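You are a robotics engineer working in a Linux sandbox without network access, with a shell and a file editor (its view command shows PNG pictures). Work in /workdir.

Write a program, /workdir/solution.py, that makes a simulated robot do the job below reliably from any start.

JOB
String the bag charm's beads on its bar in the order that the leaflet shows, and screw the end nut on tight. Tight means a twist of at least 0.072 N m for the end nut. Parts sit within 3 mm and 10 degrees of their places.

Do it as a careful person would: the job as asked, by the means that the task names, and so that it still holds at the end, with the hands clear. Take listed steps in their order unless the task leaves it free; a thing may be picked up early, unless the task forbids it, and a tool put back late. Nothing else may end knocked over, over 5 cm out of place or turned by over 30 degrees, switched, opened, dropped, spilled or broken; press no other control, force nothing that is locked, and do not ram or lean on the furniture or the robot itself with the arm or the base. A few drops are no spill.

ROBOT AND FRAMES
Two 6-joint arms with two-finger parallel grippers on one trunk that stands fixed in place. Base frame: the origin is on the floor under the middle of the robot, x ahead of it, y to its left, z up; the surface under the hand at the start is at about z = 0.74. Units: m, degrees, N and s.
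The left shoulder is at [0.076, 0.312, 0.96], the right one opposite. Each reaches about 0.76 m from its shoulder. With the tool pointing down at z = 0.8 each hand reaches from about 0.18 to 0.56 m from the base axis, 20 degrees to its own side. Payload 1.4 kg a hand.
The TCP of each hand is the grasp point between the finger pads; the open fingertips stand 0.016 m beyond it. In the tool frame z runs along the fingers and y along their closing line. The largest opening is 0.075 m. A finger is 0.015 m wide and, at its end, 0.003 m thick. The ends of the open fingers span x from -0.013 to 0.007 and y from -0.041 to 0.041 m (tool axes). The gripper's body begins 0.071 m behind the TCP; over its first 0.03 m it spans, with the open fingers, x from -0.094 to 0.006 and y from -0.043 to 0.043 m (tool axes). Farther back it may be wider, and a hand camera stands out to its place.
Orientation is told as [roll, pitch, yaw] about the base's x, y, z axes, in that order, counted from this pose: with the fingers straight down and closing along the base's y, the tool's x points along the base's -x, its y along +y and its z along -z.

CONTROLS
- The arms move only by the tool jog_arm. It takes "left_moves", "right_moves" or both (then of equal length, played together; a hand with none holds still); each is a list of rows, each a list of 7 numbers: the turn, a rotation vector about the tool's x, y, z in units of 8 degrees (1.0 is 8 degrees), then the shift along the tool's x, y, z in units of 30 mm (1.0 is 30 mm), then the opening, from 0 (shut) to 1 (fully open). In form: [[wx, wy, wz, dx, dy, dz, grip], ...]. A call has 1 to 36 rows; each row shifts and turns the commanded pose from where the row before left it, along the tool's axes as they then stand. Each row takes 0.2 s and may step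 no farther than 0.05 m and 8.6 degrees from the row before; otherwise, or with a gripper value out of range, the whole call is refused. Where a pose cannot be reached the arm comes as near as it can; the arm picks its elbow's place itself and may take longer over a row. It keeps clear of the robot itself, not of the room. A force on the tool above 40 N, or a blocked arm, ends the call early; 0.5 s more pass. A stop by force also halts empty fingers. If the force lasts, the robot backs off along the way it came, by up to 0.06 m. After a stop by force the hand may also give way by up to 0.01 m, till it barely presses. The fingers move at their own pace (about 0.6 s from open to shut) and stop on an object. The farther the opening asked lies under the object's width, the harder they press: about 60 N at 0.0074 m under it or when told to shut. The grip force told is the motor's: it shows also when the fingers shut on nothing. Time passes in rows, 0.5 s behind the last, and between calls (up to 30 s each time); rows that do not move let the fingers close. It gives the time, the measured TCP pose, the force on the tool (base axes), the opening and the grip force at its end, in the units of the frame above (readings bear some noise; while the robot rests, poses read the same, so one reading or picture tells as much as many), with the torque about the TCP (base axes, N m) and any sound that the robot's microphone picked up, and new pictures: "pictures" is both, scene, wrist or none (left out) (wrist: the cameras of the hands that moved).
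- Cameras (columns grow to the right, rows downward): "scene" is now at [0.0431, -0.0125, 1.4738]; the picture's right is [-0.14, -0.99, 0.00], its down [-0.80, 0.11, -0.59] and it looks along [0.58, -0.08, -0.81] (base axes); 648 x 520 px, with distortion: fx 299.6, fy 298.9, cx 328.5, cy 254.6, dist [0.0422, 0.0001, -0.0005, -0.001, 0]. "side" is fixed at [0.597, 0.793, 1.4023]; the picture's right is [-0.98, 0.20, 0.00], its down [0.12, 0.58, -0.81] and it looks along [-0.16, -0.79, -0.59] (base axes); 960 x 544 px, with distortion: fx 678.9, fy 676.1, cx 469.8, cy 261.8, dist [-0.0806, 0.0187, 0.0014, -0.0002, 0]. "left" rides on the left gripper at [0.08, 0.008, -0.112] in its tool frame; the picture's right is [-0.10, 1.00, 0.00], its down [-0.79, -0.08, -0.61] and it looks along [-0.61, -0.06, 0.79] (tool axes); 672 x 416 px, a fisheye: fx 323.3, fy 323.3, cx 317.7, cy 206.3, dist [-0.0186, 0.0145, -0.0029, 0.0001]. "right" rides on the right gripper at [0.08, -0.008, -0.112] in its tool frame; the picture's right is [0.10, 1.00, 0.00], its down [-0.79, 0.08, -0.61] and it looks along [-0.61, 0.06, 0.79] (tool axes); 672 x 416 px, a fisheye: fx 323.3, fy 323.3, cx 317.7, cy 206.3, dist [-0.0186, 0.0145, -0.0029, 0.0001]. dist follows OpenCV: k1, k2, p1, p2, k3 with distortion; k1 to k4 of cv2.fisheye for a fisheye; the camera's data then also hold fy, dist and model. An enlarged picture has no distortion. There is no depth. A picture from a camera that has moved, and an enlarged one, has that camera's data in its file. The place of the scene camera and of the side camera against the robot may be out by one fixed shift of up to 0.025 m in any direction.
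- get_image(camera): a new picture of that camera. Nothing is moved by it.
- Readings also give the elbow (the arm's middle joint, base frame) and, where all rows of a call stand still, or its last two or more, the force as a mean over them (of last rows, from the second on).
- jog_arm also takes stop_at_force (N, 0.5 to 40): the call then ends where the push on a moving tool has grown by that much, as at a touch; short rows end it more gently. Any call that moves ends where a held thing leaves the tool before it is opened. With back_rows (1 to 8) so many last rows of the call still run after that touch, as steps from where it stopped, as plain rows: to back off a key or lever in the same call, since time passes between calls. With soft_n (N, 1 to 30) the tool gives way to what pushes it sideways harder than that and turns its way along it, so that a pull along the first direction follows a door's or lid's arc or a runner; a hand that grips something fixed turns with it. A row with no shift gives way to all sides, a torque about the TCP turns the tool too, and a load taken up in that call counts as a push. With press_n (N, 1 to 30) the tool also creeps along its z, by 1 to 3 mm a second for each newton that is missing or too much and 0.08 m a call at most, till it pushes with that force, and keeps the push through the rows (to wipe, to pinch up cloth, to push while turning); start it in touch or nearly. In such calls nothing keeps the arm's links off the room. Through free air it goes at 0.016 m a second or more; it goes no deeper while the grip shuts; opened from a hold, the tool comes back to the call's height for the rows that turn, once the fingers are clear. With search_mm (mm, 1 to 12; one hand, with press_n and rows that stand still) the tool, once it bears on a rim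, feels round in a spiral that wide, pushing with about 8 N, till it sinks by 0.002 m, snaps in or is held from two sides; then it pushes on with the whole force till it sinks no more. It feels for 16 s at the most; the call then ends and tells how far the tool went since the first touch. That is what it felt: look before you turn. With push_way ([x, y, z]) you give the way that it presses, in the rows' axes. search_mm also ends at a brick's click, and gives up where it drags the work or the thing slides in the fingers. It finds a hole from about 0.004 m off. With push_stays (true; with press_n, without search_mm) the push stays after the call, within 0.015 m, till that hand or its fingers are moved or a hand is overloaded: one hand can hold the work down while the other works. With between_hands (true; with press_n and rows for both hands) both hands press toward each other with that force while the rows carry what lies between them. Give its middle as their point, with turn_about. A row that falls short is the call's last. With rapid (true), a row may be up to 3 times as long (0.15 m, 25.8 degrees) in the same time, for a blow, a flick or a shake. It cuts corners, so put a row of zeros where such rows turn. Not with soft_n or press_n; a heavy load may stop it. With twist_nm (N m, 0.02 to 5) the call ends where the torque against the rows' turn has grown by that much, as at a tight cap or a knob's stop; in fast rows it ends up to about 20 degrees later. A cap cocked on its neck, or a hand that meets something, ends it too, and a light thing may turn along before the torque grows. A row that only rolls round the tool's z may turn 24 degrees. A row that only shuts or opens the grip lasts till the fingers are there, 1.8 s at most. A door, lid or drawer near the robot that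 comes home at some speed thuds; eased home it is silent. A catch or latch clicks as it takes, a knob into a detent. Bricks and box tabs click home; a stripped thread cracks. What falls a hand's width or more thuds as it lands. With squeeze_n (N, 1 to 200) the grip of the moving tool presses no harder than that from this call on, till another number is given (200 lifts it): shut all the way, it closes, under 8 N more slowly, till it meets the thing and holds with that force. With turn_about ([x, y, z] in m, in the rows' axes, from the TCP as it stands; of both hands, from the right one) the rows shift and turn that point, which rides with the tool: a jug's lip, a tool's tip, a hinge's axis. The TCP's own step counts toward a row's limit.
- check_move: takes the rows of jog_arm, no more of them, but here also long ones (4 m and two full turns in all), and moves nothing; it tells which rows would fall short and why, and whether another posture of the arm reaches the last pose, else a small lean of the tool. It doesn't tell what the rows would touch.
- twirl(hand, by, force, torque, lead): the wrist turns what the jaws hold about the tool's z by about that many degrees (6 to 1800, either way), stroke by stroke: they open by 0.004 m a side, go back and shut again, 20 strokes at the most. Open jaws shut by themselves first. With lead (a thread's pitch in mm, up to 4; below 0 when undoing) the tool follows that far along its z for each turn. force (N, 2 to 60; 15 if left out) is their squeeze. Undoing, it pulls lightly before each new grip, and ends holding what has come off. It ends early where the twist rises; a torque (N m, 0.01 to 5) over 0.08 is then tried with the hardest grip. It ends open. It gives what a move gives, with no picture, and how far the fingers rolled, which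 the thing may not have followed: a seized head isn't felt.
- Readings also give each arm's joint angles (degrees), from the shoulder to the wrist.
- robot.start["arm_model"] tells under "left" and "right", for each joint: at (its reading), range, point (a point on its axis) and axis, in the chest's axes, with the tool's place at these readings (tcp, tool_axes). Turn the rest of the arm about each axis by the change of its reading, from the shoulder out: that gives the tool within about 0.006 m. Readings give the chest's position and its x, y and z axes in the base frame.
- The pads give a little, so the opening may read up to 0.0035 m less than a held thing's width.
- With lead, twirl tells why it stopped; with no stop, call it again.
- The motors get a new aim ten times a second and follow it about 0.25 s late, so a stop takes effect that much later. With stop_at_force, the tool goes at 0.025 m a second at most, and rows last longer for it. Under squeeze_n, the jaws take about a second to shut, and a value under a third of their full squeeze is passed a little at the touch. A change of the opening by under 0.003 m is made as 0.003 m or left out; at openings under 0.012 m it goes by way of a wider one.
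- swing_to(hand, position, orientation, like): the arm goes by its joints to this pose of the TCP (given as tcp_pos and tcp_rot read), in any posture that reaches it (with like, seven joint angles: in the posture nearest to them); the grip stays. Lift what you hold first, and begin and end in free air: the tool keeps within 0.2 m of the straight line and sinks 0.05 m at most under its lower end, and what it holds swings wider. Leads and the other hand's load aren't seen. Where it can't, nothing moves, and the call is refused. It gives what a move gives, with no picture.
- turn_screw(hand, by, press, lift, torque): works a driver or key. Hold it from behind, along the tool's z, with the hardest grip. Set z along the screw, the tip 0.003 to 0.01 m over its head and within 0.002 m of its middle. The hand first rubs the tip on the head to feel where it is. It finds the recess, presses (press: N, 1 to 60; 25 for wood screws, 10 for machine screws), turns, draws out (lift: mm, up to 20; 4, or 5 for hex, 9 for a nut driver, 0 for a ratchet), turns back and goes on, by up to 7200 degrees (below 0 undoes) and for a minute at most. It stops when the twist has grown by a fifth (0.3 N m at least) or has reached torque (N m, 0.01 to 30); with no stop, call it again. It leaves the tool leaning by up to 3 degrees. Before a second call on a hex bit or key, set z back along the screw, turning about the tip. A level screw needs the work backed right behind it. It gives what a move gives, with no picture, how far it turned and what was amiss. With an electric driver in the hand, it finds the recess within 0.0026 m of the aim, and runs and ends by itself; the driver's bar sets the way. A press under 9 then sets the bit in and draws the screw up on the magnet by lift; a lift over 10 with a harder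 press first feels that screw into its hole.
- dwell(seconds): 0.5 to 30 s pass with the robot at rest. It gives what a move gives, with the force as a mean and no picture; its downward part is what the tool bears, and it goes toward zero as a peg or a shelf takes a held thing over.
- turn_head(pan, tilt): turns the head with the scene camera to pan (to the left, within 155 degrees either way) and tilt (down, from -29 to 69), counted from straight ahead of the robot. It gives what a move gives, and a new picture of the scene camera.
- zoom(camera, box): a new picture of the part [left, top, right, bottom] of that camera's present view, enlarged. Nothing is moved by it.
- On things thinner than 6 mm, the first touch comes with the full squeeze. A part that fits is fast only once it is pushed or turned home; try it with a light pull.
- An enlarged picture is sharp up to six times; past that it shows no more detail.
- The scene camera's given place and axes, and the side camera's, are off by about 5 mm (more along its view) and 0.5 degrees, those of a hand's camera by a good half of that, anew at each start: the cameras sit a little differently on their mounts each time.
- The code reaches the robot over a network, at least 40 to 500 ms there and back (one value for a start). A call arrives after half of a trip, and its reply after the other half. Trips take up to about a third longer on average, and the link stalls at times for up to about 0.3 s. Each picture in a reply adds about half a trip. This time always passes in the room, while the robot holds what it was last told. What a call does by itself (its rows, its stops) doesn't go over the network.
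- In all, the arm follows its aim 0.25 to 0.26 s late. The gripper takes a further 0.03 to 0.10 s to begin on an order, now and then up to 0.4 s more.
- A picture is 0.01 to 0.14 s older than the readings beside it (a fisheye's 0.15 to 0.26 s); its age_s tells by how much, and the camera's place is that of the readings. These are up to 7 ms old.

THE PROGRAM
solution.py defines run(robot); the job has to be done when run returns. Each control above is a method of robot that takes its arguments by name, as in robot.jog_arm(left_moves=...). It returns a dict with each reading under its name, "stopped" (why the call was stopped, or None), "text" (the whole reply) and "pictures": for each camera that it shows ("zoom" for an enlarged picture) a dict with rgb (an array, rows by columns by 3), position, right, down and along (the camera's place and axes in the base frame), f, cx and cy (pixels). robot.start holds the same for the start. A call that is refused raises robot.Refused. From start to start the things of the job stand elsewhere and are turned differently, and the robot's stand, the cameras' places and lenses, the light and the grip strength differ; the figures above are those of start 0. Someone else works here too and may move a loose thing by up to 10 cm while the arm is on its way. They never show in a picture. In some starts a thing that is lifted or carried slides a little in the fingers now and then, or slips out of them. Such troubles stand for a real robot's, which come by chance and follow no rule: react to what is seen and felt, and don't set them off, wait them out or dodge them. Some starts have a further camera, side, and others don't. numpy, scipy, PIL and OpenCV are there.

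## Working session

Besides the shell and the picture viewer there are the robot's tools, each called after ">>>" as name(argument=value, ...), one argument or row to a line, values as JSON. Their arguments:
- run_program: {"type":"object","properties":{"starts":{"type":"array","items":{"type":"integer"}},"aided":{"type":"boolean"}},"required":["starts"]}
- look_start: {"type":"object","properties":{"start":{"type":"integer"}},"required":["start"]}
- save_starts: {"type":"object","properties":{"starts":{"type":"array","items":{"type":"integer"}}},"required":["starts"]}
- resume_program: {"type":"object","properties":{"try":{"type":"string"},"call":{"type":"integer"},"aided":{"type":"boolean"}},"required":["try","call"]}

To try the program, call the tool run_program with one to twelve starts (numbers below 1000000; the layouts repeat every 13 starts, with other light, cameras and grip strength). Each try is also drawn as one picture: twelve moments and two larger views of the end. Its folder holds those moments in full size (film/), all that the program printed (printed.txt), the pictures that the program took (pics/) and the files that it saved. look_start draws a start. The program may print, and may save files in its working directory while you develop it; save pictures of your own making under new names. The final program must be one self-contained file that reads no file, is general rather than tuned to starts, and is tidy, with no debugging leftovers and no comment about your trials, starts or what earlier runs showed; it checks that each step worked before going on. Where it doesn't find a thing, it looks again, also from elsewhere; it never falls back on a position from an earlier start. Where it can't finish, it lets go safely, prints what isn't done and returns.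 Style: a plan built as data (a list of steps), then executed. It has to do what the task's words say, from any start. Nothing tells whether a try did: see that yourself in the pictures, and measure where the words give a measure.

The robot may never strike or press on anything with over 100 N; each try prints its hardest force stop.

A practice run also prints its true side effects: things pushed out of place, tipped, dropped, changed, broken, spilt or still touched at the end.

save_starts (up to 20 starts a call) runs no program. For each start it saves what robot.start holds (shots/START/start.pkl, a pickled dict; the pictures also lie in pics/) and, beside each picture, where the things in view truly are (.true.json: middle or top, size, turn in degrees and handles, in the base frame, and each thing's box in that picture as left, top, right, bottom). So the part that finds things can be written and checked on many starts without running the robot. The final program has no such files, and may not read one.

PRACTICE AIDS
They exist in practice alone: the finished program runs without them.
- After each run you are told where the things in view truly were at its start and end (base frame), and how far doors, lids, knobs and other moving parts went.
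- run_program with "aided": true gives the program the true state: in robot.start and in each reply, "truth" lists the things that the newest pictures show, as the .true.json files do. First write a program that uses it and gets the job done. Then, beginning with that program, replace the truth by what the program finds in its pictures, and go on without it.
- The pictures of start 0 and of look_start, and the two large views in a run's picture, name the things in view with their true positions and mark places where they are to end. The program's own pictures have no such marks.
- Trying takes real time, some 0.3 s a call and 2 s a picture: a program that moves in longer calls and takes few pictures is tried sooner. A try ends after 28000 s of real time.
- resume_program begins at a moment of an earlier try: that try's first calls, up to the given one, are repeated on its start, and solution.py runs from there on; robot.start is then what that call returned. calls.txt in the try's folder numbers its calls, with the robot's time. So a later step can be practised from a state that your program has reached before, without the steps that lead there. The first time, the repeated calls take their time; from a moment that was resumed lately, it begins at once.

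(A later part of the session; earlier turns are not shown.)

```bash
cd /workdir && ls && wc -l src/*.py && cat src/j_bar.py
```

```text
bad.py
build.py
dev
ims.py
mont.py
nutlog.py
pics
rep.py
runs
shots
solution.py
src
start0
zm.py
   17 src/a_head.py
  133 src/b_geometry.py
  197 src/c_shapes.py
  222 src/d_vision.py
  175 src/e_survey.py
  119 src/f_arm.py
  154 src/g_site.py
  197 src/h_plan.py
  140 src/i_handling.py
  366 src/j_bar.py
  268 src/k_job.py
 1988 total


# ------------------------------------------------------------------------------------------- at the bar

class Askew(Trouble):
    """The held part has to be set down and taken anew."""


def thread_shows(patch, tip):
    """How much more ridged the picture is on the thread under a tip than around it."""
    across, along = grid(np.array([-3.6, -1.1, 0, 1.1, 3.6]) * MM, np.arange(-13, 4.5, 0.25) * MM)
    ripple = patch.ripple(tip.p + np.outer(across, patch.camera.R[:, 0]) + np.outer(along, tip.axis))
    thread = (np.abs(across) < 2 * MM) & (along > -8.8 * MM) & (along < 0.3 * MM)
    return ripple[thread].mean() - ripple[~thread].mean()


def find_tip(view, bar, guess, reach, hidden=(), ranging=True):
    """The pose of the bar's tip; its distance is judged by its size if ranging, and else kept as guessed.

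    The outline gives the bar's line, and the thread's ridges tell where along that the tip is.
    """
    def merit(pose):
        return patch.rate(bar, pose, 2.0).score + 40 * thread_shows(patch, pose)

    turns = euler('XY', *grid([-4, 0, 4], [-4, 0, 4])) if reach > 0.01 else [guess.R]
    scales = (0.92, 1, 1.08) if reach > 0.01 and ranging else (1,)
    freedom = dict(depth=(4 if ranging else 0.3) * MM, tilt=3)
    line = find(view, bar, guess.p, turns, reach, scales, 11, 6, hidden, **freedom).pose
    line = line.shifted(line.axis * (line.axis @ (view.level_with(guess.p, line.p) - line.p)))
    patch = Patch(view, line.p, reach + bar.extent, 11, 1.0, hidden)
    best = max((line.shifted(way * line.axis) for way in np.arange(-reach, reach, 0.3 * MM)), key=merit)
    fit = patch.refine(bar, best, 0.3 * MM, **freedom)
    fit.score = merit(fit.pose)  #DEV
    fit.outline = thread_shows(patch, fit.pose)  #DEV
    show('bar', view, bar, fit, (fit.pose.p - guess.p) / MM)  #DEV
    if merit(fit.pose) < 22:
        raise Trouble("the hand's camera does not show the bar's tip")
    return fit.pose


def find_hand(view, holder, guess, reach, hidden):
    """The pose of a hand that holds a part, by its fingers as the other hand's camera sees them from the side."""
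    tips = guess @ Pose(TIPS, np.eye(3))
    eye, sight = tips.local(view.camera.p), unit(tips.p - view.camera.p)
    near = np.sign(eye[1])
    ahead = [finger(holder.width, near, 45).corners, holder.hold.place(holder.kind.shape.corners) - TIPS]
    jaws = finger(holder.width, near, 24).joined(finger(holder.width, -near, 24).past(eye, ahead, 1.5 * MM))
    angles = np.radians([-8, -4, 0, 4, 8] if reach > 0.01 else [0])
    turns = [turned(roll * sight + yaw * UP) @ tips.R for roll in angles for yaw in angles]
    fit = find(view, jaws, tips.p, turns, reach, (1,), 5, 6, hidden, faint=0.09, depth=1 * MM, tilt=2)
    show('jaws', view, jaws, fit, (fit.pose.p - tips.p) / MM, np.degrees(turn_of(fit.pose.R @ tips.R.T)))  #DEV
    if fit.score < 14:
        raise Trouble(f"the other hand's camera does not show the {holder.side} fingers")
    return Pose(view.level_with(fit.pose.p, tips.p), fit.pose.R) @ Pose(-TIPS, np.eye(3))


def find_held(view, holder, hand):
    """The fit of a held part seen from the side, looked for along the line on which the holder's camera sees it."""
    shape, part = holder.kind.shape, hand @ holder.hold
    along = unit(holder.hold.p - holder.pose.local(holder.eye))
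    line = hand.R @ along
    across = unit(np.cross(line, np.cross(UP, line)))
    near = min((hand.place(corners) for corners in holder.fingers()), key=lambda c: norm(c[-1] - view.camera.p))
    turns = [part.R @ spin for spin in euler('Z', np.arange(-12, 13, 6) if shape.sides else [0])]
    fits = [find(view, shape, part.p + way * line + MM * across, turns, 2.4 * MM, tries=3, hidden=[near],
                 depth=2 * MM, tilt=2.5) for way in np.arange(-8, 5, 4) * MM]
    strays = np.array([view.level_with(fit.pose.p, part.p) - part.p for fit in fits]) / MM
    best = np.argmax([fit.score for fit in fits] - 0.04 * (strays @ line) ** 2 - 0.6 * (strays @ across - 1) ** 2)
    show('side', view, shape, fits[best], strays[best] @ line, strays[best] @ across)  #DEV
    holder.hold = holder.hold.shifted(strays[best] @ line * MM * along)
    return fits[best]


def mouth(shape, part):
    return part.p + shape.bottom * upward(shape, part.axis)


class Threading:
    """One hand holds a part over the bar and the other watches from the side; each has its own idea of the tip.

    offset is the way from the tip to the part's lower mouth, tilt the turn from the bar's axis to the part's,
    and between takes poses from the holder's readings to the watcher's.
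    """
    HOVER, NEAR, GAP = 0.045, 0.014, 5 * MM

    def __init__(self, site, holder, place):
        self.site, self.holder, self.watcher, self.place = site, holder, site.other(holder), place
        self.shape, self.bar = holder.kind.shape, site.bar
        self.tips = {arm: Pose(site.furniture.tip, np.eye(3)) for arm in site.arms}
        self.offset = self.tilt = self.between = None

    def hover(self, height):
        """Brings the part upright over the tip, and finds the tip from there."""
        R = lean(self.place.yaw, self.place.tilt)
        middle = self.tips[self.holder].p + (height - self.shape.bottom) * UP
        self.site.travel(self.holder, Pose(middle - R @ self.holder.hold.p, R))
        self.sight_tip()

    def sight_tip(self):
        holder, shape = self.holder, self.shape
        part = check_hold(holder)
        view = holder.look(self.tips[holder].p - 6 * MM * UP, 0.05)
        self.tips[holder] = find_tip(view, self.bar, self.tips[holder], 0.036, [part.place(shape.corners)])
        self.offset = mouth(shape, part) - self.tips[holder].p

    def bring_watcher(self, watch):
        """Lowers the part to near the tip, and lets the other hand's camera find first the fingers and then the tip."""
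        holder, watcher = self.holder, self.watcher
        holder.ease(holder.pose.shifted(self.NEAR * UP - self.offset))
        self.site.travel(watcher, watch)
        guess = holder.pose.shifted(self.site.furniture.tip - self.tips[holder].p)
        hand = find_hand(watcher.look(guess.p, 0.075), holder, guess, 0.042, self.blinkers())
        self.between = hand @ holder.pose.inverse()
        tip = Pose(self.between.place(self.tips[holder].p), np.eye(3))
        hidden = [(hand @ holder.hold).place(self.shape.corners), *map(hand.place, holder.fingers())]
        self.tips[watcher] = find_tip(watcher.look(tip.p, 0.035), self.bar, tip, 0.014, hidden, self.site.free < 0.012)

    def attempt(self, work, height=HOVER):
        """Does some work at the tip; after trouble the part goes straight back up and is watched from elsewhere."""
        for watch in self.place.watches:
            self.hover(height)
            above = self.holder.aim.p[2]
            try:
                self.bring_watcher(watch)
                return work()
            except Trouble as trouble:
                log('!-', trouble)  #DEV
                self.holder.shift(max(above - self.holder.aim.p[2], 0) * UP, 2.5 * MM)
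                if isinstance(trouble, (Askew, Lost)) or watch is self.place.watches[-1]:
                    raise

    def blinkers(self):
        return [self.watcher.pose.place(corners) for corners in self.watcher.fingers()]

    def gauge(self, tip_shows=True):
        """Measures the offset and the tilt with both cameras; tells whether they saw everything and agree."""
        holder, watcher, shape = self.holder, self.watcher, self.shape
        middle = (holder.pose.place(holder.hold.p) + self.tips[holder].p) / 2
        half = 0.028 + max(0.0, middle[2] - self.tips[holder].p[2])
        own, side = holder.look(middle, half), watcher.look(self.between.place(middle + 4 * MM * UP), half + 4 * MM)
        part, guess = check_hold(holder, own), self.between @ holder.pose
        hand = find_hand(side, holder, guess, 9 * MM, self.blinkers())
        self.between = self.between.shifted(hand.place(TIPS) - guess.place(TIPS))
        beside = find_held(side, holder, hand)
        tips_seen, rays, eyes, leans = 0, [], [], []
        for arm, view, seen, reach in (holder, own, part, 8 * MM), (watcher, side, beside.pose, 4 * MM):
            if tip_shows:
                with suppress(Trouble):
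                    self.tips[arm] = find_tip(view, self.bar, self.tips[arm], reach, [seen.place(shape.corners)],
                                              ranging=arm is holder)
                    tips_seen += 1
            plumb = turned(np.cross(self.tips[arm].axis, UP))
            rays.append(plumb @ unit(mouth(shape, seen) - view.camera.p))
            eyes.append(plumb @ (view.camera.p - self.tips[arm].p))
            leans.append(plumb @ upward(shape, seen.axis) - UP)
        across = unit(np.cross(rays[0], UP))
        planes = np.outer(across, across), np.eye(3) - np.outer(rays[1], rays[1])
        self.offset = np.linalg.solve(sum(planes), planes[0] @ eyes[0] + planes[1] @ eyes[1])
        self.tilt = np.cross(UP, np.linalg.solve(sum(planes) + 9 * np.outer(UP, UP),
                                                 planes[0] @ leans[0] + planes[1] @ leans[1]))
        discord = np.cross(across, rays[0]) @ (self.offset - eyes[0])
        sure = tips_seen == 2 and beside.score > 4 and abs(discord) < 4.5 * MM
        log('  gauge', self.offset / MM, np.degrees(self.tilt[:2]), truly(holder.kind), f'd{discord / MM:.1f}', '' if sure or not tip_shows else 'DOUBT')  #DEV
        return sure

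    def align(self, ahead=0.0):
        """Eases the part over the tip till its mouth is a little above it, and in line with the bar or so far ahead."""
        holder, doubts = self.holder, 0
        place = self.GAP * UP + ahead * euler('Z', self.place.yaw)[:, 0]
        for turn in range(12):
            sure = self.gauge()
            aside, tilt = norm((place - self.offset)[:2]), np.degrees(norm(self.tilt))
            if turn and aside < 1.7 * MM and -6 * MM < self.offset[2] < -1.0 * MM:
                return
            if not sure:
                doubts += 1
                if doubts > 2:
                    raise Trouble(f'the cameras do not agree on where the {holder.kind.name} is')
                holder.shift(4 * MM * UP)
                continue
            if tilt > 22:
                raise Askew(f'the {holder.kind.name} lies askew in the hand')
            if aside < min(0.55 + 0.08 * turn, 1.2) * MM and self.offset[2] < 9 * MM and tilt < 5.5 + turn:
                return
            goal = holder.pose.shifted((place - self.offset) * (1.0 if aside > 1.2 * MM else 0.8))
            if tilt > 5 and turn < 6:
                goal = goal.swung(mouth(self.shape, goal @ holder.hold), -0.7 * self.tilt)
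            if holder.chain.margin(goal.p, goal.R) < 1:
                raise Askew(f'the hand cannot hold the {holder.kind.name} upright over the bar')
            holder.ease(goal)
        raise Trouble(f'the {holder.kind.name} would not settle over the bar')

    def lower(self, depth):
        """Lowers the part till the tip is about depth inside it; tells whether it went."""
        for push in range(4):
            entered = self.offset[2] < -2 * MM
            if push > 1 and not entered:
                break
            self.holder.shift(-(self.offset[2] + (depth if entered else 4 * MM)) * UP, 1.2 * MM)
            self.gauge(tip_shows=False)
            if norm(self.offset[:2]) > 5 * MM:
                break
            if self.offset[2] < -0.6 * depth:
                return True
        return False

    def put_on(self):
        """Gets a bead well over the tip, trying a little ahead of it and behind it if need be, and lets it go."""
        for ahead in 0, 1.3 * MM, -1.3 * MM:
            self.align(ahead)
            if self.lower(min(1.6 * self.shape.top, 11 * MM)):
                return let_go(self.holder)
            self.holder.shift((self.GAP + 10 * MM - self.offset[2]) * UP, 2 * MM)
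        raise Trouble(f'the {self.holder.kind.name} does not go over the tip')


class Screwing(Threading):
    """Turns the nut down the bar in strokes about the bar's axis, with the hand leaning as it holds it.

    begin is the hand's aim at the start of a stroke, and seat the nut's place in the tool's frame.
    """
    LEAD_IN, STROKES, SQUEEZE, OPENING = 8.0, 80, 45.0, 0.044
    TWIST, SHORT = 0.1, 38.0

    def __init__(self, site, holder, place):
        super().__init__(site, holder, place)
        self.begin, self.seat, self.angle, self.turns = None, None, 0.0, 0.0
        self.trims, self.stray = np.zeros((2, 3)), np.zeros(3)
        self.twists, self.gaps, self.free_twist = [], [], 0.0
        self.foot = site.furniture.block.p

    def aim_at(self, angle):
        """The hand's aim at an angle of the stroke, counted clockwise, trimmed between the stroke's two ends."""
        trim = self.trims[0] + (self.trims[1] - self.trims[0]) * angle / self.place.sweep
        return self.begin.swung(self.begin.place(self.seat), -np.radians(angle) * UP).shifted(trim)

    def swing(self, angle, sink=0.0, **options):
        """Turns the hand about the nut to an angle of the stroke; tells whether the nut's twist stopped it."""
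        parts = [*np.linspace(0, 1, int(abs(angle - self.angle) / 7.5) + 2)[1:], 1, 1]
        stopped = self.holder.move(*[self.aim_at(self.angle + part * (angle - self.angle)).shifted(-part * sink * UP)
                                     for part in parts], **options)
        self.angle = np.degrees(turn_of(self.begin.R @ self.holder.aim.R.T)[2])
        return stopped

    def rehearse(self):
        """Makes a stroke in the air to learn how far the nut would stray from the bar in it."""
        holder = self.holder
        self.seat = holder.hold.p
        self.hover(0.03)
        self.begin, before, tip = holder.aim, holder.pose.place(self.seat), self.tips[holder]
        self.swing(self.place.sweep)
        self.sight_tip()
        self.stray = (holder.pose.place(self.seat) - self.tips[holder].p) - (before - tip.p)
        self.trims[1] = -self.stray
        log('  strays', -self.trims[1] / MM, truly(END_NUT))  #DEV
        self.tips[holder] = tip

    def miss(self):
        """How far the nut is from its seat between the open fingers.

        The nut mirrors its surroundings along its outline, so its distance is taken from the beads under it.
        """
        guess = self.holder.pose.place(self.seat)
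        view = self.holder.look(guess - 0.012 * UP, 0.038)
        last = self.site.strung[-1].shape
        rise = (last.top + 3 * MM - NUT.bottom) * UP
        crown = self.site.crown(view.camera.p - guess + rise, NUT.corners + rise)
        beads = find(view, crown, guess - rise, last.attitudes([0]), 0.014, (0.94, 0.98, 1.02, 1.06), tries=6,
                     depth=8 * MM, tilt=3)
        show('crown', view, crown, beads, (beads.pose.p + rise - guess) / MM)  #DEV
        if beads.score < 10:
            raise Trouble("the hand's camera does not show the beads under the end nut")
        place = beads.pose.place(rise)
        nut = find(view, NUT, place, [beads.pose.R], 4 * MM, depth=2 * MM, tilt=2)
        show('nut', view, NUT, nut, (view.level_with(nut.pose.p, place) - guess) / MM, truly(END_NUT))  #DEV
        if nut.score < 8:
            raise Lost('the end nut is not on the bar')
        place = view.level_with(nut.pose.p, place)
        self.gaps.append(place[2] + NUT.bottom - beads.pose.p[2] - last.top)
        return place - guess

    def regrip(self):
        """Goes back with open fingers to where a stroke begins, till they stand well around the nut, and grips it."""
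        for turn in range(7):
            self.swing(0)
            self.swing(self.LEAD_IN)
            miss = self.miss()
            fine = norm(miss) < (2.5 + 0.5 * turn) * MM
            self.trims[0] += miss * (0.4 if fine else 0.75)
            if fine:
                self.holder.grip(0, squeeze_n=self.SQUEEZE)
                if self.holder.width > 0.8 * NUT.width:
                    return
                self.holder.grip(self.OPENING)
        raise Trouble('the fingers would not settle around the end nut')

    def stroke(self, angle, sink=0.0, **options):
        """Turns the gripped nut and lets go of it; tells whether its twist ended the stroke."""
        first = self.angle
        try:
            stopped = self.swing(angle, sink, **options)
            self.twists.append(self.holder.torque[2])
            width = self.holder.width; tell(END_NUT)  #DEV
        finally:
            self.holder.grip(self.OPENING)
        self.turns += (self.angle - first) / 360
        if angle == self.place.sweep and not stopped:
            with suppress(Trouble):
                rehearsed = self.trims[0] - self.stray
                self.trims[1] = rehearsed + np.clip(self.trims[1] + 0.4 * self.miss() - rehearsed, -8 * MM, 8 * MM)
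        log(' stroke', self.turns, self.twists[-1], stopped, self.angle, self.trims.ravel() / MM, f"w{width / MM:.1f} g{np.median(self.gaps[-3:] or [0]) / MM:.1f}")  #DEV
        return stopped

    def set_on(self):
        """Lowers the nut onto the tip.

        The thread catches as soon as the nut is down, and lifting the nut then would lift the bar out of the block.
        """
        holder = self.holder
        self.attempt(self.gauge)
        self.site.park(self.watcher)
        self.rehearse()
        self.attempt(self.align, 0.03)
        self.seat, holder.kind, holder.hold = holder.hold.p, None, None
        holder.shift(-(self.offset[2] + 5 * MM) * UP, 1.2 * MM)
        self.begin, self.angle = holder.aim, 0.0
        self.site.park(self.watcher)

    def start(self):
        """Sets the nut on the tip and gives it its first turn with a light push."""
        self.set_on()
        self.stroke(self.place.sweep, 1.5 * MM)
        seat = Pose(*over_foot(NUT.bottom * UP, 0.0, self.place.tilt, -3 * MM, -2 * MM)).local(np.zeros(3))
        self.begin, self.seat = self.begin @ Pose(self.seat - seat, np.eye(3)), seat
        while self.turns < 0.8:
            self.regrip()
            self.stroke(self.place.sweep, 1.5 * MM)
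        self.free_twist = self.short_stroke()

    def short_stroke(self):
        """Turns the nut a little whatever its twist, and gives the twist that the arm is left with."""
        self.regrip()
        self.stroke(self.SHORT)
        return self.twists[-1]

    def proves_tight(self):
        twist = self.short_stroke() - (self.free_twist + np.median(self.twists)) / 2
        return twist > self.TWIST and np.median(self.gaps[-3:]) < 2 * MM

    def come_back(self):
        """Brings the open fingers down around the nut again if they have left it."""
        holder, foot = self.holder, self.site.furniture.block.p
        self.begin, self.foot = self.begin.shifted(foot - self.foot), foot
        if norm(holder.aim.p - self.aim_at(self.angle).p) > 0.02:
            holder.opening, self.angle = self.OPENING, 0.0
            self.site.travel(holder, self.aim_at(0).shifted(0.04 * UP))
            holder.shift(self.aim_at(0).p - holder.aim.p)

    def tighten(self):
        """Turns the nut till its twist stops a stroke, it is seen down on the beads and it twice withstands more."""
        self.come_back()
        for _ in range(self.STROKES):
            self.regrip()
            if self.stroke(self.place.sweep, twist_nm=self.TWIST) and self.proves_tight() and self.proves_tight():
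                return let_go(self.holder)
        raise Trouble('the end nut does not get tight')
```

```bash
cd /workdir && cat dev/prelude.py && cat build.py && ls runs | tail -20
```

```text
import pickle as _pk
np.set_printoptions(precision=1, suppress=True, linewidth=200)
_T = {}; _IM = []; _LOG = open('log.txt', 'w')
def _f(a): return f'{a:.2f}'.rstrip('0').rstrip('.') if isinstance(a, (float, np.floating)) else str(a)
_JOB = ['']
def log(*a):
    if a[0] == '=====': _JOB[0] = a[1]
    print(*map(_f, a), file=_LOG, flush=True)
_Z = [0]; _META = []
def keep(reply):
    _Z[0] += 'zoom' in reply.get('pictures', {})
    for t in reply.get('truth') or []: _T[t['name']] = t
def heard(reply):
    for l in reply['text'].split('\n'):
        if 'sound' in l or 'thud' in l or 'crack' in l or 'click' in l: log('  HEARD', l[:80], [k for k in reply if 'sound' in k or 'hear' in k])
def truly(kind):
    t = _T.get(kind.name)
    return t and f"T{(np.array(t['centre']) * 1e3).round().astype(int).tolist()}|{t['tilt']:.0f}"
def tell(kind):
    if _T: keep(_ROBOT.get_image(camera='scene')); log('  now', truly(kind))
def show(tag, view, shape, fit, *more):
    log(f'   {len(_IM)} {tag} {fit.score:.0f}/{fit.outline:.2f}', *more)
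    size = 200; half = 0.015 if tag == 'bar' else 0.02
    if not hasattr(view, 'n'): view.n = _Z[0] - 1
    _META.append(dict(tag=tag, n=view.n, cam=(view.camera.p, view.camera.R), p=fit.pose.p, R=fit.pose.R, score=fit.score, job=_JOB[0]))
    P = Patch(view, fit.pose.p - (0.006 * UP if tag == 'bar' else 0), half, size / 2 / (half / MM))
    I = (255 * (np.clip(P.rgb, 0, 255) / 255.) ** 0.7).astype(np.uint8)[..., ::-1].copy()
    pts, n, l, w, o = shape.trace(P.camera.inverse() @ fit.pose)
    for u, oo in zip(P.pixel(pts), o): cv2.circle(I, (int(round(u[0])), int(round(u[1]))), 0, (0, 255, 0) if oo else (0, 0, 255), -1)
    cv2.putText(I, f'{len(_IM)} {tag} {fit.score:.0f}/{fit.outline:.2f}', (2, 12), cv2.FONT_HERSHEY_SIMPLEX, 0.42, (255, 255, 0), 1)
    _IM.append(cv2.imencode('.jpg', I, [cv2.IMWRITE_JPEG_QUALITY, 92])[1].tobytes())
_run = run
def run(robot):
    global _ROBOT
    _ROBOT = robot; keep(robot.start)
    try: _run(robot)
    except Exception:
        import traceback; print(traceback.format_exc()[-900:]); log(traceback.format_exc()[-1500:])
    finally: _pk.dump(_IM, open('ims.pkl', 'wb')); _pk.dump(_META, open('meta.pkl', 'wb'))
import glob,sys,re
src=''.join(open(f).read() for f in sorted(glob.glob('/workdir/src/*.py')))
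if sys.argv[1:2]==['final']:
    src=''.join(l for l in src.splitlines(True) if '#DEV' not in l)
else:
    src+='\n'+open('/workdir/dev/prelude.py').read()+'\n'+'\n'.join(sys.argv[1:])+'\n'
compile(src,'solution.py','exec'); open('/workdir/solution.py','w').write(src); print(len(src.splitlines()),'lines')
023_start0
023_start1
023_start10
023_start12
023_start4
023_start5
023_start6
023_start9
024_start10
024_start26
024_start27
024_start28
024_start29
024_start31
024_start32
024_start33
024_start34
024_start35
024_start37
024_start4
```

```bash
cd /workdir && cat src/a_head.py src/b_geometry.py src/f_arm.py src/i_handling.py
```

```text
"""Strings the bag charm's beads on their bar in the leaflet's order and screws the end nut tight."""
from contextlib import suppress
from copy import copy
from dataclasses import dataclass, replace
from functools import partial

import cv2
import numpy as np
from scipy.ndimage import maximum_filter
from scipy.optimize import linear_sum_assignment
from scipy.spatial import ConvexHull
from scipy.spatial.transform import Rotation

MM = 0.001
UP = np.array([0.0, 0.0, 1.0])
DOWN = np.diag([-1.0, 1.0, -1.0])
TABLE = 0.74


# ---------------------------------------------------------------------------------------------- geometry

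def unit(v):
    v = np.asarray(v, float)
    return v / np.maximum(np.linalg.norm(v, axis=-1, keepdims=True), 1e-12)


def norm(v):
    return np.linalg.norm(v, axis=-1)


def wrap(degrees, period=360.0):
    return (degrees + period / 2) % period - period / 2


def angle_between(a, b):
    return np.degrees(np.arccos(np.clip((unit(a) * unit(b)).sum(-1), -1, 1)))


def azimuth(v):
    return np.degrees(np.arctan2(v[..., 1], v[..., 0]))


def turned(rotation_vector):
    return Rotation.from_rotvec(rotation_vector).as_matrix()


def turn_of(R):
    return Rotation.from_matrix(R).as_rotvec()


def euler(order, *degrees):
    angles = np.stack(np.broadcast_arrays(*degrees), -1)
    flat = Rotation.from_euler(order, angles.reshape(-1, len(order)), degrees=True).as_matrix()
    return flat.reshape(*angles.shape[:-1], 3, 3)


def lean(yaw, tilt):
    """Tool axes with level jaws and the fingers leaning by tilt from straight down toward the bearing yaw."""
    return euler('ZY', yaw, -np.asarray(tilt)) @ DOWN


def grid(*ranges):
    return [g.ravel() for g in np.meshgrid(*ranges, indexing='ij')]


@dataclass
class Pose:
    p: np.ndarray
    R: np.ndarray

    def __matmul__(self, other):
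        return Pose(self.p + self.R @ other.p, self.R @ other.R)

    def inverse(self):
        return Pose(-self.p @ self.R, self.R.T)

    def place(self, points):
        return self.p + np.asarray(points) @ self.R.T

    def local(self, points):
        return (np.asarray(points) - self.p) @ self.R

    def shifted(self, shift):
        return Pose(self.p + shift, self.R)

    def swung(self, centre, rotation_vector):
        turn = turned(rotation_vector)
        return Pose(centre + turn @ (self.p - centre), turn @ self.R)

    @property
    def axis(self):
        return self.R[:, 2]


class Chain:
    """Closed-form kinematics: a turntable, three parallel joints and two wrist joints whose axes meet."""
    JOINTS = [0, 1, 3, 4, 5, 6]
    LEAST_BEND = 14.0

    def __init__(self, start, side):
        model = start['arm_model'][side]
        origin, axes = np.array(start['chest position']), np.array(start['chest axes'])
        self.at = np.array(model['at'])[self.JOINTS]
        self.low, self.high = np.array(model['range'], float)[self.JOINTS].T
        self.points = np.array(model['point'])[self.JOINTS] @ axes + origin
        self.axes = unit(np.array(model['axis'])[self.JOINTS] @ axes)
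        self.tool = Pose(np.array(model['tcp']) @ axes + origin,
                         turned(turn_of((np.array(model['tool_axes']) @ axes).T)))
        self.base = self.points[0]
        wrist = self.points[5] + self.axes[5] * (self.axes[5] @ (self.points[4] - self.points[5]))
        self.wrist = self.tool.local(wrist)
        self.shoulder = self.points[1] - self.base
        self.links = norm(np.diff([*self.points[1:4], wrist], axis=0))
        self.zero = self._angles(self.tool.p, self.tool.R)
        nudged = [self.forward(self.at + step) for step in np.eye(6)]
        self.sense = np.sign(np.diag(wrap(np.array([self._angles(n.p, n.R) for n in nudged]) - self.zero)))
        self.low[2] = self.at[2] - self.zero[2] + self.LEAST_BEND

    def frames(self, q):
        frames = [Pose(np.zeros(3), np.eye(3))]
        for turn, point in zip(turned(self.axes * np.radians(q - self.at)[:, None]), self.points):
            frames.append(frames[-1] @ Pose(point - turn @ point, turn))
        return frames

    def forward(self, q):
        return self.frames(q)[-1] @ self.tool

    def _angles(self, p, R):
        w = p + R @ self.wrist - self.base
        turn = np.arctan2(w[..., 1], w[..., 0])
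        out = np.stack([np.cos(turn), np.sin(turn), 0 * turn], -1)
        side = np.cross(UP, out)
        z = R[..., 2]
        pitch = np.arctan2(z[..., 2], (z * out).sum(-1))
        swing = np.arcsin(np.clip((z * side).sum(-1), -1, 1))
        roll = np.arctan2(-(R[..., 0] * side).sum(-1), (R[..., 1] * side).sum(-1))
        upper, fore, hand = self.links
        r = np.hypot(w[..., 0], w[..., 1]) - np.hypot(*self.shoulder[:2]) - hand * np.cos(pitch)
        h = w[..., 2] - self.shoulder[2] - hand * np.sin(pitch)
        bend = np.arccos(np.clip((r * r + h * h - upper ** 2 - fore ** 2) / (2 * upper * fore), -1, 1))
        lift = np.arctan2(h, r) + np.arctan2(fore * np.sin(bend), upper + fore * np.cos(bend))
        return np.degrees(np.stack([turn, lift, bend, pitch - lift + bend, swing, roll], -1))

    def inverse(self, p, R):
        return self.at + self.sense * wrap(self._angles(p, R) - self.zero)

    def margin(self, p, R):
        """Degrees left to the nearest joint limit; below zero where the pose is out of reach."""
        q = self.inverse(p, R)
        return np.minimum(q - self.low, self.high - q).min(-1)


# --------------------------------------------------------------------------------------------------- arms

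class Trouble(Exception):
    """A step did not work as meant."""


TIPS = np.array([0.0, 0.0, 0.016])
CORNER = np.array([0.005, 0.0, 0.016])
WIDEST = 0.075


class Arm:
    """One arm with its hand and camera. Poses are those of the arm's own readings."""
    ROW_SHIFT, ROW_TURN, ROWS = 0.03, 8.0, 36

    def __init__(self, robot, side):
        self.robot, self.side, self.sign = robot, side, 1 if side == 'left' else -1
        self.chain = Chain(robot.start, side)
        self._read(robot.start)
        self.aim, self.opening = self.pose, WIDEST
        self.lag = Pose(np.zeros(3), np.eye(3))
        self.lens = robot.start['pictures'].get(side) or robot.get_image(camera=side)['pictures'][side]
        self.mount = self.pose.inverse() @ View(self.lens).camera
        self.mount_error, self.grey = np.zeros(3), np.full(3, 128.0)
        self.kind = self.hold = None

    def _read(self, reply):
        self.pose = Pose(np.array(reply[self.side + '_tcp_pos']), euler('xyz', *reply[self.side + '_tcp_rot']) @ DOWN)
        self.width, self.torque = reply[self.side + '_width'], np.array(reply[self.side + '_ft_torque'])

    def _rows(self, goal):
        """Rows from the present aim to a goal, rounded as the controller rounds them."""
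        turn = np.degrees(norm(turn_of(self.aim.R.T @ goal.R)))
        for left in range(int(max(norm(goal.p - self.aim.p) / 0.045, turn / 8.3)) + 1, 0, -1):
            shift = np.round(self.aim.local(goal.p) / left, 4)
            turn = np.round(np.degrees(turn_of(self.aim.R.T @ goal.R)) / left, 1)
            self.aim = self.aim @ Pose(shift, turned(np.radians(turn)))
            yield [float(v) for v in (*turn / self.ROW_TURN, *shift / self.ROW_SHIFT, self.opening / WIDEST)]

    def _play(self, rows, **options):
        """Plays rows; tells whether they ended early at the twist that the options ask for."""
        for first in range(0, len(rows), self.ROWS):
            try:
                reply = self.robot.jog_arm(**{self.side + '_moves': rows[first:first + self.ROWS]}, **options)
            except self.robot.Refused as refusal:
                self.aim = self.pose
                raise Trouble(f'the {self.side} arm refused a move: {refusal}')
            self._read(reply)
            heard(reply)  #DEV
            if reply['stopped']:
                log('  stop:', reply['stopped'])  #DEV
                self.aim = self.pose
                if 'twist_nm' in options and ('twist' in reply['stopped'] or 'torque' in reply['stopped']):
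                    return True
                raise Trouble(f'the {self.side} arm {reply["stopped"].split(";")[0]}')
        return False

    def move(self, *goals, **options):
        return self._play([row for goal in goals for row in self._rows(goal)], **options)

    def shift(self, way, step=4 * MM):
        """Moves the aim in a straight line, by about step a row."""
        count, begin = int(norm(way) / step) + 1, self.aim
        self.move(*[begin.shifted(way * min(k / count, 1)) for k in range(1, count + 2)])

    def grip(self, opening, **options):
        self.opening = min(opening, WIDEST)
        self._play([[0.0] * 6 + [self.opening / WIDEST]] * 2, **options)

    def ease(self, goal, by_way_of=()):
        """Comes down to a pose with each joint turning the same way every time, and allows for the last lag."""
        aim = Pose(goal.p - self.lag.p, self.lag.R.T @ goal.R)
        q = self.chain.inverse(aim.p, aim.R)
        rise = self.chain.inverse(aim.p + 15 * MM * UP, aim.R) - q
        rise = np.where(rise < -0.1, -1, 1) * np.clip(np.abs(rise), 1.3, 8.0)
        exact = self.chain.forward(q).inverse() @ aim
        self.move(*by_way_of, *[self.chain.forward(q + part * rise) @ exact for part in (1, 1, 0.6, 0.3, 0.1, 0, 0, 0)])
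        lag = self.pose.p - aim.p
        if norm(lag) > 0.035:
            self.aim = self.aim.shifted(lag / 2)
            raise Trouble(f'the {self.side} arm fell short by {norm(lag) / MM:.0f} mm')
        self.lag = Pose(lag, self.pose.R @ aim.R.T)

    @property
    def eye(self):
        return self.pose.place(self.mount.p + self.mount_error)

    def look(self, centre, half):
        """An enlarged picture from the hand's camera of what lies within half of centre."""
        whole = View(self.lens, Pose(self.eye, self.pose.R @ self.mount.R))
        size = np.array(whole.rgb.shape[1::-1]) - 1
        radius = int(np.clip(whole.K[0, 0] * half / norm(centre - self.eye), 56, size.min() // 2))
        middle = np.clip(whole.pixel(centre), radius, size - radius).astype(int)
        box = [int(v) for v in (*middle - radius, *middle + radius)]
        reply = self.robot.zoom(camera=self.side, box=box)
        keep(reply)  #DEV
        view = View(reply['pictures']['zoom'])
        view.n = _Z[0] - 1  #DEV
        view.camera = view.camera.shifted(self.pose.R @ self.mount_error)
        return view

    def calibrate(self):
        """Finds where the camera sits on its mount from how it sees the fingertips, and how it sees the table."""
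        self.grip(0.05)
        tips = self.pose.place(TIPS)
        view = self.look(tips - 0.008 * self.pose.axis, 0.052)
        jaws = finger(self.width, 1).joined(finger(self.width, -1))
        fit = find(view, jaws, tips, [self.pose.R], 0.012, np.arange(0.91, 1.1, 0.03), 6, 3, depth=0.01, tilt=0.5)
        log(self.side, 'mount', (TIPS - self.pose.local(fit.pose.p)) / MM, fit.outline)  #DEV
        if fit.outline < 0.55:
            raise Trouble(f'the {self.side} camera does not show the fingertips')
        self.mount_error = self.mount_error + TIPS - self.pose.local(fit.pose.p)
        self.grey = np.median(view.colours_about(tips + 0.02 * self.pose.axis, 0.02), 0)

    def fingers(self):
        """The corners of both fingers in the tool's frame."""
        return [finger(self.width, side, 45).corners + TIPS for side in (1, -1)]


# ---------------------------------------------------------------------------------------- handling a part

SQUEEZE = 20.0


class Lost(Trouble):
    """A part is not where it was thought to be."""


def looks_right(arm, view, kind, pose):
    """Whether the colour at a pose suits the kind, and suits no other kind of the same shape better."""
    colours = view.colours_about(pose.p, 0.7 * kind.shape.radius) / arm.grey
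    tints = colours * np.mean(kind.brightness) / np.median(colours.max(1))
    rivals = [other.misfit(colours) for other in BEADS if other.shape is kind.shape and other is not kind]
    return kind.misfit(tints) < 1.3 and kind.misfit(colours) < min(rivals, default=np.inf)


def recognise(arm, kind, centre, reach):
    """The pose of a part that lies somewhere about centre, as the hand's camera sees it."""
    shape, view, others = kind.shape, arm.look(centre, reach + 0.022), []
    for _ in range(3):
        fit = find(view, shape, centre, shape.attitudes(shape.rests), reach, (0.94, 1, 1.06), hidden=others, tries=6)
        if fit.outline < 0.7 or fit.score < 25:
            tilts = range(0, 91 if shape.mirrored else 121, 15)
            loose = find(view, shape, fit.pose.p, shape.attitudes(tilts, 15), 8 * MM, (0.97, 1.03), hidden=others, tries=6)
            fit = loose if loose.score > fit.score + 3 else fit
        right = looks_right(arm, view, kind, fit.pose)
        show('rec', view, shape, fit, right)  #DEV
        if right and fit.score > 9:
            return fit.pose
        others.append(fit.pose.place(shape.corners))
    raise Lost(f'the {kind.name} is not where it was seen')


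def nudges(shape, pose, about, spread):
    """A pose's axes, and the same tipped about a direction and spun about its own axis."""
    spins = euler('Z', np.arange(0, 360 / shape.sides, 12) if shape.sides else [0])
    return [turned(about * np.radians(tip)) @ pose.R @ spin for tip in range(-spread, spread + 1, 12) for spin in spins]


def follow(arm, kind, pose):
    """Looks again at a part that was seen a moment ago."""
    view = arm.look(pose.p, 0.028)
    fit = find(view, kind.shape, pose.p, nudges(kind.shape, pose, UP, 0), 8 * MM, (0.97, 1, 1.03), tilt=5)
    show('fol', view, kind.shape, fit, (fit.pose.p - pose.p) / MM)  #DEV
    if fit.score < 9:
        return recognise(arm, kind, pose.p, 0.015)
    return view.steadied(fit.pose, pose)


def check_hold(arm, view=None):
    """Finds how the part lies between the fingers now, and gives its pose."""
    shape, part = arm.kind.shape, arm.pose @ arm.hold
    if arm.width < 5 * MM:
        raise Lost(f'the {arm.kind.name} is not in the hand')
    view = view or arm.look(part.p, 0.028)
    fit = find(view, shape, part.p, nudges(shape, part, arm.pose.R[:, 1], 12), 7 * MM, (0.98, 1.02), tilt=12)
    if fit.outline < 0.55:
        tilts = range(0, 91 if shape.mirrored else 181, 15)
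        loose = find(view, shape, part.p, shape.attitudes(tilts, 15), 10 * MM, (0.96, 1, 1.04), tries=6)
        fit = loose if loose.score > fit.score + 5 else fit
    show('hold', view, shape, fit, arm.pose.local(fit.pose.p) / MM, upward(shape, fit.pose.axis), arm.width / MM)  #DEV
    if fit.score > 5:
        arm.hold = arm.pose.inverse() @ view.steadied(fit.pose, part)
    return arm.pose @ arm.hold


def straddle(grasp, kind, part):
    """Lines the open fingers up over a part by eye and lowers them straight down around it; gives its pose."""
    arm, shape = grasp.arm, kind.shape
    above, drift = UP * (2 * shape.depth(part.R) + 3 * MM), np.zeros(3)
    for turn in range(8):
        arm.ease(grasp.pose(shape, part).shifted(above - drift))
        part = follow(arm, kind, part)
        miss = grasp.pose(shape, part).p - arm.pose.p
        if norm((miss - drift)[:2]) > (1.3 + 0.35 * turn) * MM:
            continue
        arm.shift((miss[2] + 2 * MM) * UP)
        low = follow(arm, kind, part)
        miss = grasp.pose(shape, low).p - arm.pose.p
        log('  miss', miss / MM)  #DEV
        if norm(miss[:2]) < (2.4 + 0.3 * turn) * MM:
            arm.shift(min(miss[2] - 0.7 * MM, 0.0) * UP)
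            log('  left', (grasp.pose(shape, low).p - arm.pose.p) / MM)  #DEV
            if arm.pose.p[2] > grasp.pose(shape, low).p[2] + 6 * MM:
                break
            return low
        drift = drift - 0.7 * miss * [1, 1, 0]
        arm.shift(above)
    raise Trouble(f'the fingers could not get down around the {kind.name}')


def pick(grasp, kind, part):
    arm = grasp.arm
    part = straddle(grasp, kind, part)
    arm.grip(0, squeeze_n=SQUEEZE)
    if not 6 * MM < arm.width < 2 * kind.shape.extent:
        raise Trouble(f'the fingers missed the {kind.name}')
    arm.kind, arm.hold = kind, arm.pose.inverse() @ part
    arm.shift(0.03 * UP)
    check_hold(arm)


def lower_to_touch(arm, most, step=3 * MM):
    """Lowers the hand by steps till it stays behind its aim; tells whether it did."""
    lags = [arm.pose.p[2] - arm.aim.p[2]]
    for _ in range(int(most / step) + 1):
        arm.shift(-step * UP, step / 2)
        lags.append(arm.pose.p[2] - arm.aim.p[2])
        if len(lags) > 2 and lags[-1] - lags[-3] > 1.2 * step and lags[-1] - lags[-2] > 0.6 * step:
            log('  touch', np.diff(lags) / MM)  #DEV
            return True
    log('  no touch', np.diff(lags) / MM)  #DEV
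    return False


def let_go(arm):
    arm.grip(arm.opening or arm.width + 0.016)
    arm.kind = arm.hold = None
    arm.shift(0.035 * UP, 7 * MM)


def set_down(site, arm, stations):
    """Puts the held part on a free spot of the table, standing if the hand can turn that far; gives its sighting."""
    kind = arm.kind
    cost, *put = Bench(site, None, stations).best_put(arm, kind.shape, arm.hold.axis, arm.pose.p)
    if not np.isfinite(cost):
        raise Trouble(f'there is no place to put the {kind.name}')
    spot, yaw, tilt = put
    log('  put', spot, yaw, tilt)  #DEV
    R = lean(yaw, tilt)
    part = Pose(spot + kind.shape.depth(R @ arm.hold.R) * UP, R @ arm.hold.R)
    site.travel(arm, (part @ arm.hold.inverse()).shifted(0.02 * UP))
    if not lower_to_touch(arm, 0.042):
        raise Trouble('the hand did not feel the table')
    let_go(arm)
    tell(kind)  #DEV
    return Sighting(kind, part, 100.0)
```

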